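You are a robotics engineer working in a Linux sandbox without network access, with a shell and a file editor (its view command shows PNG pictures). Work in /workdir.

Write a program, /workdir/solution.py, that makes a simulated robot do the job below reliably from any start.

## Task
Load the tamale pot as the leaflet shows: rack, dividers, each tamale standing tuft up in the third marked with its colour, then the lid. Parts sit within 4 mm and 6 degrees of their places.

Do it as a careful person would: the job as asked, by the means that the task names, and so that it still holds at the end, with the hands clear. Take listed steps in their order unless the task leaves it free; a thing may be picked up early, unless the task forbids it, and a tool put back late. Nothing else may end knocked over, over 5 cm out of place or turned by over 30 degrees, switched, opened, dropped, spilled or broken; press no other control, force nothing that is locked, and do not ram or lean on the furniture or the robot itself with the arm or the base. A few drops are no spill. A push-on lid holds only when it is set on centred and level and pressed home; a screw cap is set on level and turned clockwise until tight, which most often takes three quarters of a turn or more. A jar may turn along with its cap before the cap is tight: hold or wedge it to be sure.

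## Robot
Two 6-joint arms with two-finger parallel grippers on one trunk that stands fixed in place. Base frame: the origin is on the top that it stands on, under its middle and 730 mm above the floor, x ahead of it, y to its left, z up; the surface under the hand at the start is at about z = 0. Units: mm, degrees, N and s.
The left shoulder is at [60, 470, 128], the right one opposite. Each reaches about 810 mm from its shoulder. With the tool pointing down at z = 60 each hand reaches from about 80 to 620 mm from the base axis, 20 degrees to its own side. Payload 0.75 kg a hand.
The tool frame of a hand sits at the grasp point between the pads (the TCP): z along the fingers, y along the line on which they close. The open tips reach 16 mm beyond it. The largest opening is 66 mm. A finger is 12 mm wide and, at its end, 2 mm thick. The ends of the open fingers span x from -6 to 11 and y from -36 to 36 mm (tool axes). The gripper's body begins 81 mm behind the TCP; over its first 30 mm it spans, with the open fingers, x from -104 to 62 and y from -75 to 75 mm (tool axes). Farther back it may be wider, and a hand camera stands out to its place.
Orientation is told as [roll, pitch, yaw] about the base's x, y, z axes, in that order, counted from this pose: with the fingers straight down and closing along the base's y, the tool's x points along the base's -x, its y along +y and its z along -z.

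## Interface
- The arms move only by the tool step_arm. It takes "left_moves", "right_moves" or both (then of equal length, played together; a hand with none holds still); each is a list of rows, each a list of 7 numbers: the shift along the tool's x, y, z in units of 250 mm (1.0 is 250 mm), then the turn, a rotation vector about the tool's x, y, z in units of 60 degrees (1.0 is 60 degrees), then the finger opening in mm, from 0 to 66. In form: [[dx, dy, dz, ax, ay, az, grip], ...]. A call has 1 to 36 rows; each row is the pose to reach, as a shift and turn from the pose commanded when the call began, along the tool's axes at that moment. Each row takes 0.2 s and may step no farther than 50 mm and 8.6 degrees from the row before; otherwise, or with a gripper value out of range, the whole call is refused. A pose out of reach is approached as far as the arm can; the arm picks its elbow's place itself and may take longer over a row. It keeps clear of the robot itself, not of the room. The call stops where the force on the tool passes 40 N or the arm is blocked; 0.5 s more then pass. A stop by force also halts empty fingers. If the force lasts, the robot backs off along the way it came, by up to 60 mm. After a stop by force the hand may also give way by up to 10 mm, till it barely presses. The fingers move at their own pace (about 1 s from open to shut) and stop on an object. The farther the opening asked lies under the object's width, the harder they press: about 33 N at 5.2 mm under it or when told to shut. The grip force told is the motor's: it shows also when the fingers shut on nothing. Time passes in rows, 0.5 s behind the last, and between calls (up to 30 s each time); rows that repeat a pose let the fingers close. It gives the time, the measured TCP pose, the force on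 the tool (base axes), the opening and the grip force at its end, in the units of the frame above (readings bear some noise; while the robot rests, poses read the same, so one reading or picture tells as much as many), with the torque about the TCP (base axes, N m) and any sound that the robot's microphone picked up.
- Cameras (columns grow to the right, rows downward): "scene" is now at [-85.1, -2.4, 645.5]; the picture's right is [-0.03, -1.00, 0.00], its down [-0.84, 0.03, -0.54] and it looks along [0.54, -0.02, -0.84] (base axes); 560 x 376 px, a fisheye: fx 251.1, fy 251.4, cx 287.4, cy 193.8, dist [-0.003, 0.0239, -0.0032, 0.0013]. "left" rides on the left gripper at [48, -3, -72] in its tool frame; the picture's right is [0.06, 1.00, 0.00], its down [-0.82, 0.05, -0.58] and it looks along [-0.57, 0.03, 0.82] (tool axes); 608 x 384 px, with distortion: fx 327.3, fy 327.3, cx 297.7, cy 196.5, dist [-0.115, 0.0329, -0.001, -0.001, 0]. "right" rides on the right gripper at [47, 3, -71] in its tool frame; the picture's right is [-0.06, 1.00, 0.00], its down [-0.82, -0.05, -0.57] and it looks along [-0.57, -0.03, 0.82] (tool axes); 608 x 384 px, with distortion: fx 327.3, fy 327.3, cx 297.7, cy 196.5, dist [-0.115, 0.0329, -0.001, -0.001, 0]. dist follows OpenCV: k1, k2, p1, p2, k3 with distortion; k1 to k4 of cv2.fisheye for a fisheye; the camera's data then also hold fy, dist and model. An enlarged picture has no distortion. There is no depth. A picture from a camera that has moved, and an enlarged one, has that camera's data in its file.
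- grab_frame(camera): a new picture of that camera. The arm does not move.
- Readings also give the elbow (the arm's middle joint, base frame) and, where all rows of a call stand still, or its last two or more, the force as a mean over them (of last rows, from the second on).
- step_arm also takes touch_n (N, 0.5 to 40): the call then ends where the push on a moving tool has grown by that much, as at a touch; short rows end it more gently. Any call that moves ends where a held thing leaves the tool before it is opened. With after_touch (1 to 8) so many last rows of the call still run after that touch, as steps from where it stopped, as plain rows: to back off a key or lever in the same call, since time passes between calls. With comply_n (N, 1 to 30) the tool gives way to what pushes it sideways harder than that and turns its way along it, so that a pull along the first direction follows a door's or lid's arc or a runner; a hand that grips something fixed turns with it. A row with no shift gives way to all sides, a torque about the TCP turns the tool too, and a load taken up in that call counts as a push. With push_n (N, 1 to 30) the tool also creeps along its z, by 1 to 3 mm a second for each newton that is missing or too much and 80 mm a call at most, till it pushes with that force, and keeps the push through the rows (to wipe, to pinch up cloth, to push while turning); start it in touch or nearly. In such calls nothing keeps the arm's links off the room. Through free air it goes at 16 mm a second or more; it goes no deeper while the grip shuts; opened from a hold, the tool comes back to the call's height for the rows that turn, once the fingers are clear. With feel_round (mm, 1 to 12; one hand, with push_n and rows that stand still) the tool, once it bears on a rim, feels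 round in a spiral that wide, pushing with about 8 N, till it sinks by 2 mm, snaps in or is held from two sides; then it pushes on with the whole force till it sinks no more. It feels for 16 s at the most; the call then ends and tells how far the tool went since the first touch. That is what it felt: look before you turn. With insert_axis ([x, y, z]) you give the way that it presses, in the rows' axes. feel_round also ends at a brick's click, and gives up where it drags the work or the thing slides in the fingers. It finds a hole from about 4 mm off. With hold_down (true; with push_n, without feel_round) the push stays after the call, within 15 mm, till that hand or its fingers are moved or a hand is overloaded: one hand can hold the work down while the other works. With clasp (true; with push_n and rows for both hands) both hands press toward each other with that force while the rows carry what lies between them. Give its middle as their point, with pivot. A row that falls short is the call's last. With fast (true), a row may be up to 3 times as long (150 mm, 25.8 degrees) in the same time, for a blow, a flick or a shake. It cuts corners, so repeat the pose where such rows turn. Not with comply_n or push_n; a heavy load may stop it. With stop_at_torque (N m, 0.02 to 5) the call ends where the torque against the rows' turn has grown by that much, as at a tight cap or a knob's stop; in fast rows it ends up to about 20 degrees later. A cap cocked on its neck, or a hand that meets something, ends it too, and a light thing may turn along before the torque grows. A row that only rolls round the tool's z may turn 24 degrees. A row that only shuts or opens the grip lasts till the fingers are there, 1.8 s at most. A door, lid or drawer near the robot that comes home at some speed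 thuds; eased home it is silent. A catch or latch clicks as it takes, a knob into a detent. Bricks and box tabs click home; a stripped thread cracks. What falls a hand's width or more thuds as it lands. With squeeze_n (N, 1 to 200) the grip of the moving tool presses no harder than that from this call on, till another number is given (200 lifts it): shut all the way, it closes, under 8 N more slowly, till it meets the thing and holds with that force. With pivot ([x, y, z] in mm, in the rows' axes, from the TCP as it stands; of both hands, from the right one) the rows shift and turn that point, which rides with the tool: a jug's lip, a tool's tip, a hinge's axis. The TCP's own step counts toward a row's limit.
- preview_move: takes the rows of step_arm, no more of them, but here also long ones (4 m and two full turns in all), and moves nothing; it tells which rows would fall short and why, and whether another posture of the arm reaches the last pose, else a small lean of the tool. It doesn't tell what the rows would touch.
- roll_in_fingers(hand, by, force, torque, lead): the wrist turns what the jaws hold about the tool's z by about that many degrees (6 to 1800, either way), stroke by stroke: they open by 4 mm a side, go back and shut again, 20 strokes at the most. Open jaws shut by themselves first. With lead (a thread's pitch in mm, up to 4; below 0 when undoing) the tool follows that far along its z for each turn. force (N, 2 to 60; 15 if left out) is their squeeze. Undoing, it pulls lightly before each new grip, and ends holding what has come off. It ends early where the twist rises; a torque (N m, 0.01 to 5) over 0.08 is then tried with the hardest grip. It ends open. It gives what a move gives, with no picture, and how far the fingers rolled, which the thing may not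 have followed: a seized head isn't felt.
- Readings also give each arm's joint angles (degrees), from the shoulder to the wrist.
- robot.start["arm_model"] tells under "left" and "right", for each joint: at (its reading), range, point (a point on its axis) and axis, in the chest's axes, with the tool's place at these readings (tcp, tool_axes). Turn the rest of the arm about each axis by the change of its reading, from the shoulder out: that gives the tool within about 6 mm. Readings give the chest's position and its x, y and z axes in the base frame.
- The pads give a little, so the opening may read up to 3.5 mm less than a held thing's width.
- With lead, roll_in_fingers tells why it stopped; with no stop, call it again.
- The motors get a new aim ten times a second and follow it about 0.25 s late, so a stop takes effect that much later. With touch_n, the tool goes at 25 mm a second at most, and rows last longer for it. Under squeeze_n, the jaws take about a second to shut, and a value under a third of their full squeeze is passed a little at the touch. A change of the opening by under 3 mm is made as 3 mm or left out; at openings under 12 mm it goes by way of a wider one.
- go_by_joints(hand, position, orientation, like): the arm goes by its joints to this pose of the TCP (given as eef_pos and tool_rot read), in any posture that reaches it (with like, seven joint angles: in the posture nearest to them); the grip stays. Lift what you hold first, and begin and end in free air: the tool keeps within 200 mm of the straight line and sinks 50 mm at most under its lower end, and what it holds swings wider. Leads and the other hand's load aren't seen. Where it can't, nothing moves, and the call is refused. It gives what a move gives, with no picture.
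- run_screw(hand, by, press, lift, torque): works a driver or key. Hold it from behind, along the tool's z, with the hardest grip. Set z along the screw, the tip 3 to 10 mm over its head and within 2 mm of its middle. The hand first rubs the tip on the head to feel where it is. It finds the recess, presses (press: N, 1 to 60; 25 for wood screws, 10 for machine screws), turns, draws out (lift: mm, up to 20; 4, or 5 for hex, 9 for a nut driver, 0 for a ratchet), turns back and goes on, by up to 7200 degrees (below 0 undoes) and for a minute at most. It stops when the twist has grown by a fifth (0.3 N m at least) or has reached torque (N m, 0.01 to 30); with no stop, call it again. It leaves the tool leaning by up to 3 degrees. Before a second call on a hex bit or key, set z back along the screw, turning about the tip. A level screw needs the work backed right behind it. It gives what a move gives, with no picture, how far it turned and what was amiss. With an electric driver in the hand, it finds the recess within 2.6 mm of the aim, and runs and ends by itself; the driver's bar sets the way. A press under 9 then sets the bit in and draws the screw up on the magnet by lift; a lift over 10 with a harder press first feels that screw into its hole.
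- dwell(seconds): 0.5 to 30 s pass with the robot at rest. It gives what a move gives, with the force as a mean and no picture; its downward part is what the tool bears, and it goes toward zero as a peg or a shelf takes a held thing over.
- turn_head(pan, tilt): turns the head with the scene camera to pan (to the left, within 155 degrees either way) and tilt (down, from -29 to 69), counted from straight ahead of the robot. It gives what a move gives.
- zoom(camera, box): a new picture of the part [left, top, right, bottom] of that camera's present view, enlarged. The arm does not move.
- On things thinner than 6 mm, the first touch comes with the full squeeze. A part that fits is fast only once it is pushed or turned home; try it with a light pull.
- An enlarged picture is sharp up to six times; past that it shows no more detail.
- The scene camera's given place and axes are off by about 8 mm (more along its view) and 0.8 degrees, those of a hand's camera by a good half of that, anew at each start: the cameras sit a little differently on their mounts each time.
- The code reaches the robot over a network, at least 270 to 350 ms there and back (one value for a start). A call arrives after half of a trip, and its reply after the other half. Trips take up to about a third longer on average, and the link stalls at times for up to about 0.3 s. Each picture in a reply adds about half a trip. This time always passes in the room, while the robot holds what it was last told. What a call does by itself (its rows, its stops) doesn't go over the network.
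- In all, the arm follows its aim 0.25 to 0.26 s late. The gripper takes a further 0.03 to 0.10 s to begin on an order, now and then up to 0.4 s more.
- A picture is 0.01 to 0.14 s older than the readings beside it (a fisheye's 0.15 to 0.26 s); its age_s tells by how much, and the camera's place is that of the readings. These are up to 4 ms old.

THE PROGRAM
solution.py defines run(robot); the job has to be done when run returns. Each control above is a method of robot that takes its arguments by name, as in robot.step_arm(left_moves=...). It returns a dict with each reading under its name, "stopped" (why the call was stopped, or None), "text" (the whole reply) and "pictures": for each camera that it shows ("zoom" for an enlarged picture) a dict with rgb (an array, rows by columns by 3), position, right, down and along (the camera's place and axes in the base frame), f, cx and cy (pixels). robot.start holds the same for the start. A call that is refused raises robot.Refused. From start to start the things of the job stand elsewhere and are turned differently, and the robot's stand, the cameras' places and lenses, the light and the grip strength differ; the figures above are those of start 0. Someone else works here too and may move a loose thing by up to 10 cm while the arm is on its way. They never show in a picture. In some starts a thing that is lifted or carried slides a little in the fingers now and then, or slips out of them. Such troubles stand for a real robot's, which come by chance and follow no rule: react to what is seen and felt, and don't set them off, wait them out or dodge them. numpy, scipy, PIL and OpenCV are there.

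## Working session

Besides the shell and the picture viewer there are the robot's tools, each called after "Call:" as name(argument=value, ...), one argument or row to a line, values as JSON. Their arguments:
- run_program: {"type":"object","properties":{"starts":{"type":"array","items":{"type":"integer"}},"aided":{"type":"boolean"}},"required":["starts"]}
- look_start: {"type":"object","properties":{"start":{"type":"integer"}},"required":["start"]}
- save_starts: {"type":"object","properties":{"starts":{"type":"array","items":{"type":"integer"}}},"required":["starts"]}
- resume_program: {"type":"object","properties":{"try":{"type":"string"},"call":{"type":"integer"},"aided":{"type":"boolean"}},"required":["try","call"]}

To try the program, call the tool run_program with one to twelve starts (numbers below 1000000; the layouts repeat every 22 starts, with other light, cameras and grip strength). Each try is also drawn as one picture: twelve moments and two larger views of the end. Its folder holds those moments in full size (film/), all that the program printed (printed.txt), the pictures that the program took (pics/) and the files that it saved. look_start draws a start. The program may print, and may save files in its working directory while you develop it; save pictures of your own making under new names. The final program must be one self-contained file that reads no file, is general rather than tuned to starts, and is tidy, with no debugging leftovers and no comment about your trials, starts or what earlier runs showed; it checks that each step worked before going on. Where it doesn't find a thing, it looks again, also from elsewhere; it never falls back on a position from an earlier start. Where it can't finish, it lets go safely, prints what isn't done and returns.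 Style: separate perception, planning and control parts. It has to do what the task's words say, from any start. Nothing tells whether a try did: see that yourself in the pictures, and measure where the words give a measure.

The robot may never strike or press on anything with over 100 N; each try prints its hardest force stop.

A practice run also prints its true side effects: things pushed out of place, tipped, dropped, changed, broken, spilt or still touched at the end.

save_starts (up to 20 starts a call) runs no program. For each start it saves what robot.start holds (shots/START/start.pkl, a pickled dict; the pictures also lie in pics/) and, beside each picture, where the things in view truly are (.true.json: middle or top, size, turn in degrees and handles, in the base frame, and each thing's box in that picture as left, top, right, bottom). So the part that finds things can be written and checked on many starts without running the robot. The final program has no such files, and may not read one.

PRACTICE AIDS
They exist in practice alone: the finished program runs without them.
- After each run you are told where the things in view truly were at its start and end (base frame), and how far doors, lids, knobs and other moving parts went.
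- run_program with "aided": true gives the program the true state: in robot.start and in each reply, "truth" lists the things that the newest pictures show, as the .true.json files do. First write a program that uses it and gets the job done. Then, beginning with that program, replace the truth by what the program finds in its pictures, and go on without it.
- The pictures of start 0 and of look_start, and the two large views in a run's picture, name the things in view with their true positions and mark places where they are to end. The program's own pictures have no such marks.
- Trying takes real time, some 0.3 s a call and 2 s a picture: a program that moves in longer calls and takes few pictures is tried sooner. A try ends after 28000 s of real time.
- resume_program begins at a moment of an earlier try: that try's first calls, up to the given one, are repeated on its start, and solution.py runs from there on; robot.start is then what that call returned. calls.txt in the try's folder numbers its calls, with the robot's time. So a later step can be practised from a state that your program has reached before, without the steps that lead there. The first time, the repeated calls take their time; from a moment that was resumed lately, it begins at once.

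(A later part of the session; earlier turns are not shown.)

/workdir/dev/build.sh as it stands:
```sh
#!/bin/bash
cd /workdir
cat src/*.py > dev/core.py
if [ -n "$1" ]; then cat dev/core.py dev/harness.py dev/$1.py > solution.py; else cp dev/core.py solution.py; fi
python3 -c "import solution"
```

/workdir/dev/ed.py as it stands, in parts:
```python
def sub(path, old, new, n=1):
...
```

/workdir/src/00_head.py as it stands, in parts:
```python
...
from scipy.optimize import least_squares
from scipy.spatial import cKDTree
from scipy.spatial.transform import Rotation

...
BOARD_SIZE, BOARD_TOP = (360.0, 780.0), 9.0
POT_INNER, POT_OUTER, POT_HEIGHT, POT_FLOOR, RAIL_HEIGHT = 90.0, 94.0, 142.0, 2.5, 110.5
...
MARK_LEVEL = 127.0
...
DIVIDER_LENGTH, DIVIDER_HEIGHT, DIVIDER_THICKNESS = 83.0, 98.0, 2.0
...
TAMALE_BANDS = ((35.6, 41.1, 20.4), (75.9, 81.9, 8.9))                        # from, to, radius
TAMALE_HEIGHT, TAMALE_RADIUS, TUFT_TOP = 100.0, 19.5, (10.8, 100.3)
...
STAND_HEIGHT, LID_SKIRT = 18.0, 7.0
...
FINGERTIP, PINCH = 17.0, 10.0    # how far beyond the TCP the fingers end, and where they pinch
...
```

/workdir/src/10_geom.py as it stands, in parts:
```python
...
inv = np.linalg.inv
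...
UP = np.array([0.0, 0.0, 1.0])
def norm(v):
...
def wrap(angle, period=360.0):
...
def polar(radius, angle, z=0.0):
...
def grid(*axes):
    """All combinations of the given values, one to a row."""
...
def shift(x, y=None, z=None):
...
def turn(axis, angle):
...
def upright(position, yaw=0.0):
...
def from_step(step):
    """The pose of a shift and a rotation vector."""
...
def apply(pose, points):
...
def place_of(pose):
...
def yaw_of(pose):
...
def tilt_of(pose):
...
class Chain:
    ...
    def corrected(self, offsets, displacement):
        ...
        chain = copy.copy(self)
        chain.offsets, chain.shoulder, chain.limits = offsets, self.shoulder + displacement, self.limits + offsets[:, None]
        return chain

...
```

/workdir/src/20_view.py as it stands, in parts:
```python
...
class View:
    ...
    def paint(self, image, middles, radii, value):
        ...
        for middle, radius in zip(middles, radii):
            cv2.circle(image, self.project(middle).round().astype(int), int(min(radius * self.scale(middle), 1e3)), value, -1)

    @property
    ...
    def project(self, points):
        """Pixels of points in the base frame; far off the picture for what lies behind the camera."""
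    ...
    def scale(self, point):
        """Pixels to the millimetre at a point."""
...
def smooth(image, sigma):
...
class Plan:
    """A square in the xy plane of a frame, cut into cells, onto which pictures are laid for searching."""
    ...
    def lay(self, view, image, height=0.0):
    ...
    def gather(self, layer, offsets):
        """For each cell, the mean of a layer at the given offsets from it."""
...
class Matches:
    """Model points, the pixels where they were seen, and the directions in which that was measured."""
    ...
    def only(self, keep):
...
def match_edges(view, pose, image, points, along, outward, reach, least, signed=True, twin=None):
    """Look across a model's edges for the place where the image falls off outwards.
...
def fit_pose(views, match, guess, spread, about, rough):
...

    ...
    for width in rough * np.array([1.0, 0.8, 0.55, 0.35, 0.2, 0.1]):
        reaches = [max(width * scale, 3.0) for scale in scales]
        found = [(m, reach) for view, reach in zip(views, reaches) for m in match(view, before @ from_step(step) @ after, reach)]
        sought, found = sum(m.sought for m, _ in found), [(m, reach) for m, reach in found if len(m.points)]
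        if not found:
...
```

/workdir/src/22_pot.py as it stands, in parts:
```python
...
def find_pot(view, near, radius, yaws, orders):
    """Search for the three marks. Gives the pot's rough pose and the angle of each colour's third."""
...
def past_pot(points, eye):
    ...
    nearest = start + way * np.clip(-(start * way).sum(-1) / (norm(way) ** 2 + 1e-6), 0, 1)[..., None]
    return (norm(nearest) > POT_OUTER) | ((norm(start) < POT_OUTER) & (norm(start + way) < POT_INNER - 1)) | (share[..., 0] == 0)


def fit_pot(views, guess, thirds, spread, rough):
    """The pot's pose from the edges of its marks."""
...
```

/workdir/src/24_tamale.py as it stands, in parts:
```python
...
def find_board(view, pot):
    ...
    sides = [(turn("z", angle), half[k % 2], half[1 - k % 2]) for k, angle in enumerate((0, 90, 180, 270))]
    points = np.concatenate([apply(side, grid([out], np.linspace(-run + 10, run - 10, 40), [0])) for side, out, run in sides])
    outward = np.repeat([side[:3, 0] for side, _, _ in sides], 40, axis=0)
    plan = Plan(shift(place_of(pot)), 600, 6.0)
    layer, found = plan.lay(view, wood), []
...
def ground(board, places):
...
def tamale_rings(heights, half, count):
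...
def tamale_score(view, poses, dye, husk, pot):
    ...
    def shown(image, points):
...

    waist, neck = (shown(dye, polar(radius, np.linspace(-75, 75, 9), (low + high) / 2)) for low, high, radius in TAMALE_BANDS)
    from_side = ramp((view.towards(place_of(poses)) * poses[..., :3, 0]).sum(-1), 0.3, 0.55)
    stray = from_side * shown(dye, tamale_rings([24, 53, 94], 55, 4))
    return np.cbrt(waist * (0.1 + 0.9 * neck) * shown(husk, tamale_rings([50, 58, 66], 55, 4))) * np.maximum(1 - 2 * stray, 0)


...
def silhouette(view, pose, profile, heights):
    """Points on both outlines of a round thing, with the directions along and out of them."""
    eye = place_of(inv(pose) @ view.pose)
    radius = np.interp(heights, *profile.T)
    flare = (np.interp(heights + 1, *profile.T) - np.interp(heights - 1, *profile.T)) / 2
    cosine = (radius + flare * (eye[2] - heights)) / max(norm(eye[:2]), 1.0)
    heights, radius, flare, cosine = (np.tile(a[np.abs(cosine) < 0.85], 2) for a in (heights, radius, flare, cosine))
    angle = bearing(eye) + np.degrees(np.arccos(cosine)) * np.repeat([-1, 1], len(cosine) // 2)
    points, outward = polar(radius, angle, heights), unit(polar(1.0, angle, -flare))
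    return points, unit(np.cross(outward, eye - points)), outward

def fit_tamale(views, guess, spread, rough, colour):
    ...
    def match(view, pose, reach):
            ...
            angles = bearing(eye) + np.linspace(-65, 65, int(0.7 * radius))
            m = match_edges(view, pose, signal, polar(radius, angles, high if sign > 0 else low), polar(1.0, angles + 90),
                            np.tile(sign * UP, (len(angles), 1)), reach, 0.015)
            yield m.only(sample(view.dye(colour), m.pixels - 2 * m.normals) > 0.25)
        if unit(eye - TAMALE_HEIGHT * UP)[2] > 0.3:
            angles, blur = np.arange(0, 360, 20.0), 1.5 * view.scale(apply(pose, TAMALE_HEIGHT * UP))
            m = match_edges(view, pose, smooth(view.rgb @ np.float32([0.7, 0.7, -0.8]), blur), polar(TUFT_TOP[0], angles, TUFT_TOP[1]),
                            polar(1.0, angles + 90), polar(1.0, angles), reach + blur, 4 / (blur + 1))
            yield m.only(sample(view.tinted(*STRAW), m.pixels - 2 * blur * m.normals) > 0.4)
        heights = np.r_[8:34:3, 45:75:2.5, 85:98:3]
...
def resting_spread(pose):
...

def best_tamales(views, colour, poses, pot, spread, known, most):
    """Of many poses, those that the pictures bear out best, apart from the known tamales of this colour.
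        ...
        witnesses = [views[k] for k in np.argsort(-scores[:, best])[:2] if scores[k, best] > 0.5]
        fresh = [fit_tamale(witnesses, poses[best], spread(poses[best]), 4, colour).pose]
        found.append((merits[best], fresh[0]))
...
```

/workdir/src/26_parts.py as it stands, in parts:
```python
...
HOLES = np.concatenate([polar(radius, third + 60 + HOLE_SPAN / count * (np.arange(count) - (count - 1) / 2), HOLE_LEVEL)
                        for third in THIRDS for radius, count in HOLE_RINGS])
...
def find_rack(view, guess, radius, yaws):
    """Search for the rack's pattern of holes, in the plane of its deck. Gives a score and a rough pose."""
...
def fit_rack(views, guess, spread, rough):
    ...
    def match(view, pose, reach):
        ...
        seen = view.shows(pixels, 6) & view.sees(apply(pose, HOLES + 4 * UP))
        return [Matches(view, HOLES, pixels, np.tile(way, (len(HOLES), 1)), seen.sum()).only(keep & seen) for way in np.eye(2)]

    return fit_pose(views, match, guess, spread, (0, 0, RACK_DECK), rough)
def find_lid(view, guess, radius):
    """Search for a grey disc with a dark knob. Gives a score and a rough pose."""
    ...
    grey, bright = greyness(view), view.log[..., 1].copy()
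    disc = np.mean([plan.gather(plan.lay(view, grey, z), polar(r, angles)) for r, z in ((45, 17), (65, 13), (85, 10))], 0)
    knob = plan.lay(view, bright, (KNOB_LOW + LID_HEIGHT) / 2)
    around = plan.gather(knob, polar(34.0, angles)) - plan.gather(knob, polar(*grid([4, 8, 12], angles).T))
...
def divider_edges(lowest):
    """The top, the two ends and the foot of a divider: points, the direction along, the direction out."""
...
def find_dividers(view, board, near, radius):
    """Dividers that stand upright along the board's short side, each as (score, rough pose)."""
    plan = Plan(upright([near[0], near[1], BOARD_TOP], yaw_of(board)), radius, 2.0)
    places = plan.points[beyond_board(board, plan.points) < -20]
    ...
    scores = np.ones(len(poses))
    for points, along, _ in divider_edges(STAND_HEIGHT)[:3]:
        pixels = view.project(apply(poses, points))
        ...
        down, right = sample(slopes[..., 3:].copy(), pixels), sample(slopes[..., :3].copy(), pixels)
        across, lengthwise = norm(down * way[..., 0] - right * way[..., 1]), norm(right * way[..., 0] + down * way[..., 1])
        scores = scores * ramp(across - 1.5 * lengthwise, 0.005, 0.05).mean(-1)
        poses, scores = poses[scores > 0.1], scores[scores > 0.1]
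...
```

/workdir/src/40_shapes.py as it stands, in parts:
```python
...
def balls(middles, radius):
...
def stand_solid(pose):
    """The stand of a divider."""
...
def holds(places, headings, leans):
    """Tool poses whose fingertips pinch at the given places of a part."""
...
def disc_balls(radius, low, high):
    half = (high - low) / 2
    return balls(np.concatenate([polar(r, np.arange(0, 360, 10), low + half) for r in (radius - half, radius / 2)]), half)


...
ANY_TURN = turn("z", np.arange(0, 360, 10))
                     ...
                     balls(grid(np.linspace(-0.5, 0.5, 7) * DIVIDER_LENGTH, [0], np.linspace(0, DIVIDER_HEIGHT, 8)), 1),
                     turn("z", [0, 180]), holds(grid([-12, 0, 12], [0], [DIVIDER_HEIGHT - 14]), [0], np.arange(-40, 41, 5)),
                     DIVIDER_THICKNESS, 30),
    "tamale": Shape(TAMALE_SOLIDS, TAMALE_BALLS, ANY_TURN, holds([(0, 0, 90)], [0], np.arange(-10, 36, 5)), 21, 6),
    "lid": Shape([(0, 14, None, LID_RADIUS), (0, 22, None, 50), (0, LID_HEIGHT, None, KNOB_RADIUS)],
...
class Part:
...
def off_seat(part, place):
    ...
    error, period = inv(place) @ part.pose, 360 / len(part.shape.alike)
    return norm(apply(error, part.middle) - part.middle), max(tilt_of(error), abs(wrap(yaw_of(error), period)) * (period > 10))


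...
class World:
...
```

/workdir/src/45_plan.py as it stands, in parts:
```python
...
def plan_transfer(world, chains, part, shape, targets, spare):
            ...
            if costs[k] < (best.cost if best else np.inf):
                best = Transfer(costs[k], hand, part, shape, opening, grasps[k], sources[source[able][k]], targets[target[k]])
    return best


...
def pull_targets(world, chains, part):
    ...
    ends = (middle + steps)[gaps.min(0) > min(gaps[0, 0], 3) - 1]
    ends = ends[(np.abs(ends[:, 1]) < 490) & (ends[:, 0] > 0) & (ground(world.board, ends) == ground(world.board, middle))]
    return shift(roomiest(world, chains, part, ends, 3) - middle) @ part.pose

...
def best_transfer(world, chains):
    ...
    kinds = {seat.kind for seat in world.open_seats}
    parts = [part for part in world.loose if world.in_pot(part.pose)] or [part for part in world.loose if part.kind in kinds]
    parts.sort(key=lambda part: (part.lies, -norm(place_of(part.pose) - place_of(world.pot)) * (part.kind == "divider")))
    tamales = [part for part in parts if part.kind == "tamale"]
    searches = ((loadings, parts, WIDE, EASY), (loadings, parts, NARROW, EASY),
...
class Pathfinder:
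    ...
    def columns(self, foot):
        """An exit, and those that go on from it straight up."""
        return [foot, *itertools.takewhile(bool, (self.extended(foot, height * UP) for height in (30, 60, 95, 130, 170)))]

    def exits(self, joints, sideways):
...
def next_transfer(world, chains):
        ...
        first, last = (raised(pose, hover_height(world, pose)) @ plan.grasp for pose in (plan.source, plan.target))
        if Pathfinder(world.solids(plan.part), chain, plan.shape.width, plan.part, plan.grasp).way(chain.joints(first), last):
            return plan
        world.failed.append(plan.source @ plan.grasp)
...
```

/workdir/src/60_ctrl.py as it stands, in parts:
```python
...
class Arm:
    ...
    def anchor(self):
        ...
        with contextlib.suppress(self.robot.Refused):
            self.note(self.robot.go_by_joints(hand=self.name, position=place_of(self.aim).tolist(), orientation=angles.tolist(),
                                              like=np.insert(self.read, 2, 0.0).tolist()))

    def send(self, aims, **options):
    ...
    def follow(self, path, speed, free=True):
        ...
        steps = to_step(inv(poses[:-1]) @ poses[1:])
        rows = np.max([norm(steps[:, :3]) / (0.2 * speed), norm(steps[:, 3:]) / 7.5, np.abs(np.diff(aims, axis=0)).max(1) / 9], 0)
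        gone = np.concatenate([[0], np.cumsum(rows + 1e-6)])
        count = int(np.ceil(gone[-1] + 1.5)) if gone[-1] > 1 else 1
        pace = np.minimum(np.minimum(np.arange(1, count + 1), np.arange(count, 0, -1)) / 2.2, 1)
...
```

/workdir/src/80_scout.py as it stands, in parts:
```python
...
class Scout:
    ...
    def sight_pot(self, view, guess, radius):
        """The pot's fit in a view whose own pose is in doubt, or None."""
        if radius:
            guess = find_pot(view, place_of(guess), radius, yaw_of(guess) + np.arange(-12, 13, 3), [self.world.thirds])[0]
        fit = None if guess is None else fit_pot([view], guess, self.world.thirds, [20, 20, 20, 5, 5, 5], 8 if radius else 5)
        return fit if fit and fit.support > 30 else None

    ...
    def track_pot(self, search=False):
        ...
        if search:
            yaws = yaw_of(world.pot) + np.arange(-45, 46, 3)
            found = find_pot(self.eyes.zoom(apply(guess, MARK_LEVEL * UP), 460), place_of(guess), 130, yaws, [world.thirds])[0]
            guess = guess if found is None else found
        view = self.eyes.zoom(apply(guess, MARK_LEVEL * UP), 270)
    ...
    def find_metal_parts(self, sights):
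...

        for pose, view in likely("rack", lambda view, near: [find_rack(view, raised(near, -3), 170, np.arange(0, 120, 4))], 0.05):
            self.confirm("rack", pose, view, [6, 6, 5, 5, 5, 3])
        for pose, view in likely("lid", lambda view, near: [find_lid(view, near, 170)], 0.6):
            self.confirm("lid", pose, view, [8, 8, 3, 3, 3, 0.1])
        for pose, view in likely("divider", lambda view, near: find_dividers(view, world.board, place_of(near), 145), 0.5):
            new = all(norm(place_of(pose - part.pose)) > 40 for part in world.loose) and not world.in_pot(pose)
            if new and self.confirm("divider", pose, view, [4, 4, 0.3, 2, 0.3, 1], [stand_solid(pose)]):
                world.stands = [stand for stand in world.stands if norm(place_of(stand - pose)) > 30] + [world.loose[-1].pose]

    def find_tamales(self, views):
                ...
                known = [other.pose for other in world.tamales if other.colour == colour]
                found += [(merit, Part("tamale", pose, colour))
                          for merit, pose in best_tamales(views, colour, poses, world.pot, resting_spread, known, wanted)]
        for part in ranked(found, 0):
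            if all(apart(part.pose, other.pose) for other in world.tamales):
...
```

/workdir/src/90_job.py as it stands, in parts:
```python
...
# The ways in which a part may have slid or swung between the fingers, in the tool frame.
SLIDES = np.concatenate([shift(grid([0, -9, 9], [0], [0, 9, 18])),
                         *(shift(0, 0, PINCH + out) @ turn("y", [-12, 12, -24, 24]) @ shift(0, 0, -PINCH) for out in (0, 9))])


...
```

```bash
cd /workdir/dev && export OMP_NUM_THREADS=1 && cp -r ../src /tmp/src_before_tidy && python3 - <<'E'
from ed import *
sub('src/00_head.py','from scipy.spatial import cKDTree\n','')
sub('src/10_geom.py','''        chain.offsets, chain.shoulder, chain.limits = offsets, self.shoulder + displacement, self.limits + offsets[:, None]
''','''        chain.offsets, chain.shoulder = offsets, self.shoulder + displacement
        chain.limits = self.limits + offsets[:, None]
''')
sub('src/20_view.py','''            cv2.circle(image, self.project(middle).round().astype(int), int(min(radius * self.scale(middle), 1e3)), value, -1)
''','''            size = int(min(radius * self.scale(middle), 1e3))
            cv2.circle(image, self.project(middle).round().astype(int), size, value, -1)
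''')
sub('src/20_view.py','''        reaches = [max(width * scale, 3.0) for scale in scales]
        found = [(m, reach) for view, reach in zip(views, reaches) for m in match(view, before @ from_step(step) @ after, reach)]
''','''        pose, reaches = before @ from_step(step) @ after, [max(width * scale, 3.0) for scale in scales]
        found = [(m, reach) for view, reach in zip(views, reaches) for m in match(view, pose, reach)]
''')
sub('src/22_pot.py','''    return (norm(nearest) > POT_OUTER) | ((norm(start) < POT_OUTER) & (norm(start + way) < POT_INNER - 1)) | (share[..., 0] == 0)
''','''    through_mouth = (norm(start) < POT_OUTER) & (norm(start + way) < POT_INNER - 1)
    return (norm(nearest) > POT_OUTER) | through_mouth | (share[..., 0] == 0)
''')
sub('src/24_tamale.py','''    points = np.concatenate([apply(side, grid([out], np.linspace(-run + 10, run - 10, 40), [0])) for side, out, run in sides])
''','''    points = np.concatenate([apply(side, grid([out], np.linspace(-run + 10, run - 10, 40), [0]))
                             for side, out, run in sides])
''')
sub('src/24_tamale.py','''    waist, neck = (shown(dye, polar(radius, np.linspace(-75, 75, 9), (low + high) / 2)) for low, high, radius in TAMALE_BANDS)
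''','''    waist, neck = (shown(dye, polar(radius, np.linspace(-75, 75, 9), (low + high) / 2))
                   for low, high, radius in TAMALE_BANDS)
    shoulder = shown(husk, tamale_rings([50, 58, 66], 55, 4))
''')
sub('src/24_tamale.py','''    return np.cbrt(waist * (0.1 + 0.9 * neck) * shown(husk, tamale_rings([50, 58, 66], 55, 4))) * np.maximum(1 - 2 * stray, 0)
''','''    return np.cbrt(waist * (0.1 + 0.9 * neck) * shoulder) * np.maximum(1 - 2 * stray, 0)
''')
sub('src/24_tamale.py','''            m = match_edges(view, pose, signal, polar(radius, angles, high if sign > 0 else low), polar(1.0, angles + 90),
                            np.tile(sign * UP, (len(angles), 1)), reach, 0.015)
''','''            m = match_edges(view, pose, signal, polar(radius, angles, high if sign > 0 else low),
                            polar(1.0, angles + 90), np.tile(sign * UP, (len(angles), 1)), reach, 0.015)
''')
sub('src/24_tamale.py','''            m = match_edges(view, pose, smooth(view.rgb @ np.float32([0.7, 0.7, -0.8]), blur), polar(TUFT_TOP[0], angles, TUFT_TOP[1]),
                            polar(1.0, angles + 90), polar(1.0, angles), reach + blur, 4 / (blur + 1))
''','''            yellow = smooth(view.rgb @ np.float32([0.7, 0.7, -0.8]), blur)
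            m = match_edges(view, pose, yellow, polar(TUFT_TOP[0], angles, TUFT_TOP[1]),
                            polar(1.0, angles + 90), polar(1.0, angles), reach + blur, 4 / (blur + 1))
''')
sub('src/26_parts.py','''        return [Matches(view, HOLES, pixels, np.tile(way, (len(HOLES), 1)), seen.sum()).only(keep & seen) for way in np.eye(2)]
''','''        for way in np.eye(2):
            yield Matches(view, HOLES, pixels, np.tile(way, (len(HOLES), 1)), seen.sum()).only(keep & seen)
''')
sub('src/26_parts.py','''    disc = np.mean([plan.gather(plan.lay(view, grey, z), polar(r, angles)) for r, z in ((45, 17), (65, 13), (85, 10))], 0)
''','''    disc = np.mean([plan.gather(plan.lay(view, grey, height), polar(ring, angles))
                    for ring, height in ((45, 17), (65, 13), (85, 10))], 0)
''')
sub('src/26_parts.py','''    for points, along, _ in divider_edges(STAND_HEIGHT)[:3]:''','''    for points, _, _ in divider_edges(STAND_HEIGHT)[:3]:''')
sub('src/26_parts.py','''        across, lengthwise = norm(down * way[..., 0] - right * way[..., 1]), norm(right * way[..., 0] + down * way[..., 1])
''','''        across = norm(down * way[..., 0] - right * way[..., 1])
        lengthwise = norm(right * way[..., 0] + down * way[..., 1])
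''')
sub('src/26_parts.py','''        eye = place_of(inv(pose) @ view.pose)
        for points, along, outward in divider_edges(0):
            through = np.array([0, DIVIDER_THICKNESS * np.sign(eye[1]), 0])
            if (eye - points[0]) @ outward > 0:
                yield match_edges(view, pose, view.log, points - through / 2, along, outward, reach, 0.03, False, through)
            elif abs(eye[1]) > 25:
                yield match_edges(view, pose, view.log, points + through / 2, along, outward, reach, 0.02, False)
''','''        eye = place_of(inv(pose) @ view.pose)
        face = np.array([0, DIVIDER_THICKNESS / 2 * np.sign(eye[1]), 0])
        for points, along, outward in divider_edges(0):
            if (eye - points[0]) @ outward > 0:
                yield match_edges(view, pose, view.log, points - face, along, outward, reach, 0.03, False, 2 * face)
            elif abs(eye[1]) > 25:
                yield match_edges(view, pose, view.log, points + face, along, outward, reach, 0.02, False)
''')
sub('src/40_shapes.py','''    half = (high - low) / 2
    return balls(np.concatenate([polar(r, np.arange(0, 360, 10), low + half) for r in (radius - half, radius / 2)]), half)
''','''    half = (high - low) / 2
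    return balls(polar(*grid([radius - half, radius / 2], np.arange(0, 360, 10), [low + half]).T), half)
''')
sub('src/40_shapes.py','''                     turn("z", [0, 180]), holds(grid([-12, 0, 12], [0], [DIVIDER_HEIGHT - 14]), [0], np.arange(-40, 41, 5)),
                     DIVIDER_THICKNESS, 30),''','''                     turn("z", [0, 180]),
                     holds(grid([-12, 0, 12], [0], [DIVIDER_HEIGHT - 14]), [0], np.arange(-40, 41, 5)),
                     DIVIDER_THICKNESS, 30),''')
sub('src/40_shapes.py','''    return norm(apply(error, part.middle) - part.middle), max(tilt_of(error), abs(wrap(yaw_of(error), period)) * (period > 10))
''','''    twist = 0 if part.shape.alike is ANY_TURN else abs(wrap(yaw_of(error), period))
    return norm(apply(error, part.middle) - part.middle), max(tilt_of(error), twist)
''')
sub('src/45_plan.py','''                best = Transfer(costs[k], hand, part, shape, opening, grasps[k], sources[source[able][k]], targets[target[k]])
''','''                best = Transfer(costs[k], hand, part, shape, opening,
                                grasps[k], sources[source[able][k]], targets[target[k]])
''')
sub('src/45_plan.py','''    ends = ends[(np.abs(ends[:, 1]) < 490) & (ends[:, 0] > 0) & (ground(world.board, ends) == ground(world.board, middle))]
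''','''    level = ground(world.board, ends) == ground(world.board, middle)
    ends = ends[level & (np.abs(ends[:, 1]) < 490) & (ends[:, 0] > 0)]
''')
sub('src/45_plan.py','''    parts = [part for part in world.loose if world.in_pot(part.pose)] or [part for part in world.loose if part.kind in kinds]
    parts.sort(key=lambda part: (part.lies, -norm(place_of(part.pose) - place_of(world.pot)) * (part.kind == "divider")))
''','''    astray = [part for part in world.loose if world.in_pot(part.pose)]
    parts = astray or [part for part in world.loose if part.kind in kinds]
    parts.sort(key=lambda part: (part.lies, -norm(place_of(part.pose - world.pot)) * (part.kind == "divider")))
''')
sub('src/45_plan.py','''        return [foot, *itertools.takewhile(bool, (self.extended(foot, height * UP) for height in (30, 60, 95, 130, 170)))]
''','''        higher = (self.extended(foot, height * UP) for height in (30, 60, 95, 130, 170))
        return [foot, *itertools.takewhile(bool, higher)]
''')
sub('src/45_plan.py','''        if Pathfinder(world.solids(plan.part), chain, plan.shape.width, plan.part, plan.grasp).way(chain.joints(first), last):
''','''        finder = Pathfinder(world.solids(plan.part), chain, plan.shape.width, plan.part, plan.grasp)
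        if finder.way(chain.joints(first), last):
''')
sub('src/60_ctrl.py','''            self.note(self.robot.go_by_joints(hand=self.name, position=place_of(self.aim).tolist(), orientation=angles.tolist(),
                                              like=np.insert(self.read, 2, 0.0).tolist()))
''','''            self.note(self.robot.go_by_joints(hand=self.name, position=place_of(self.aim).tolist(),
                                              orientation=angles.tolist(), like=np.insert(self.read, 2, 0.0).tolist()))
''')
sub('src/60_ctrl.py','''        rows = np.max([norm(steps[:, :3]) / (0.2 * speed), norm(steps[:, 3:]) / 7.5, np.abs(np.diff(aims, axis=0)).max(1) / 9], 0)
''','''        rows = np.max([norm(steps[:, :3]) / (0.2 * speed), norm(steps[:, 3:]) / 7.5,
                       np.abs(np.diff(aims, axis=0)).max(1) / 9], 0)
''')
sub('src/80_scout.py','''        if radius:
            guess = find_pot(view, place_of(guess), radius, yaw_of(guess) + np.arange(-12, 13, 3), [self.world.thirds])[0]
        fit = None if guess is None else fit_pot([view], guess, self.world.thirds, [20, 20, 20, 5, 5, 5], 8 if radius else 5)
''','''        thirds = self.world.thirds
        if radius:
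            guess = find_pot(view, place_of(guess), radius, yaw_of(guess) + np.arange(-12, 13, 3), [thirds])[0]
        fit = None if guess is None else fit_pot([view], guess, thirds, [20, 20, 20, 5, 5, 5], 8 if radius else 5)
''')
sub('src/80_scout.py','''            yaws = yaw_of(world.pot) + np.arange(-45, 46, 3)
            found = find_pot(self.eyes.zoom(apply(guess, MARK_LEVEL * UP), 460), place_of(guess), 130, yaws, [world.thirds])[0]
''','''            wide = self.eyes.zoom(apply(guess, MARK_LEVEL * UP), 460)
            found = find_pot(wide, place_of(guess), 130, yaw_of(guess) + np.arange(-45, 46, 3), [world.thirds])[0]
''')
sub('src/80_scout.py','''        for pose, view in likely("rack", lambda view, near: [find_rack(view, raised(near, -3), 170, np.arange(0, 120, 4))], 0.05):
            self.confirm("rack", pose, view, [6, 6, 5, 5, 5, 3])
        for pose, view in likely("lid", lambda view, near: [find_lid(view, near, 170)], 0.6):
            self.confirm("lid", pose, view, [8, 8, 3, 3, 3, 0.1])
        for pose, view in likely("divider", lambda view, near: find_dividers(view, world.board, place_of(near), 145), 0.5):
            new = all(norm(place_of(pose - part.pose)) > 40 for part in world.loose) and not world.in_pot(pose)
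            if new and self.confirm("divider", pose, view, [4, 4, 0.3, 2, 0.3, 1], [stand_solid(pose)]):
                world.stands = [stand for stand in world.stands if norm(place_of(stand - pose)) > 30] + [world.loose[-1].pose]
''','''        yaws = np.arange(0, 120, 4)
        for pose, view in likely("rack", lambda view, near: [find_rack(view, raised(near, -3), 170, yaws)], 0.05):
            self.confirm("rack", pose, view, [6, 6, 5, 5, 5, 3])
        for pose, view in likely("lid", lambda view, near: [find_lid(view, near, 170)], 0.6):
            self.confirm("lid", pose, view, [8, 8, 3, 3, 3, 0.1])
        for pose, view in likely("divider", lambda view, near: find_dividers(view, world.board, near, 145), 0.5):
            new = all(norm(place_of(pose - part.pose)) > 40 for part in world.loose) and not world.in_pot(pose)
            if new and self.confirm("divider", pose, view, [4, 4, 0.3, 2, 0.3, 1], [stand_solid(pose)]):
                world.stands = [stand for stand in world.stands if norm(place_of(stand - pose)) > 30]
                world.stands.append(world.loose[-1].pose)
''')
sub('src/26_parts.py','''    plan = Plan(upright([near[0], near[1], BOARD_TOP], yaw_of(board)), radius, 2.0)''','''    plan = Plan(upright(place_of(near), yaw_of(board)), radius, 2.0)''')
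sub('src/80_scout.py','''                found += [(merit, Part("tamale", pose, colour))
                          for merit, pose in best_tamales(views, colour, poses, world.pot, resting_spread, known, wanted)]
''','''                found += [(merit, Part("tamale", pose, colour))
                          for merit, pose in best_tamales(views, colour, poses, world.pot, known, wanted)]
''')
sub('src/24_tamale.py','def best_tamales(views, colour, poses, pot, spread, known, most):','def best_tamales(views, colour, poses, pot, known, most):')
sub('src/24_tamale.py','poses[best], spread(poses[best]), 4','poses[best], resting_spread(poses[best]), 4')
sub('src/90_job.py','''SLIDES = np.concatenate([shift(grid([0, -9, 9], [0], [0, 9, 18])),
                         *(shift(0, 0, PINCH + out) @ turn("y", [-12, 12, -24, 24]) @ shift(0, 0, -PINCH) for out in (0, 9))])
''','''SWINGS = shift(0, 0, PINCH) @ turn("y", [-12, 12, -24, 24]) @ shift(0, 0, -PINCH)
SLIDES = np.concatenate([shift(grid([0, -9, 9], [0], [0, 9, 18])), SWINGS, shift(0, 0, 9) @ SWINGS])
''')
E
./build.sh none; awk 'length>120 {print FILENAME":"FNR": "length": "$0}' ../src/*.py; grep -n "best_tamales\|find_dividers" ../src/*.py; timeout 300 python3 p1.py q 2 24 47
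```

```text
../src/24_tamale.py:134:def best_tamales(views, colour, poses, pot, known, most):
../src/26_parts.py:84:def find_dividers(view, board, near, radius):
../src/80_scout.py:135:        for pose, view in likely("divider", lambda view, near: find_dividers(view, world.board, near, 145), 0.5):
../src/80_scout.py:152:                          for merit, pose in best_tamales(views, colour, poses, world.pot, known, wanted)]
2 done 14 moves 9s worst 8.7 failed 0
24 done 14 moves 12s worst 8.8 failed 0
47 green tamale right lay cost 7.5 lean 100 roll 0 op 63 [129. -56.  19.] 8.3 -> [ 313. -215.   28.] 8.8 45 39 8.8 0.1
47 done 16 moves 21s worst 8.6 failed 0
```

```bash
cd /workdir/dev && ./build.sh && tail -5 ../solution.py
```

```text
        print("Not done, not in place: " + ", ".join(left) if left else "Done: the pot is loaded and the lid is on.")


def run(robot):
    Job(robot).run()
```

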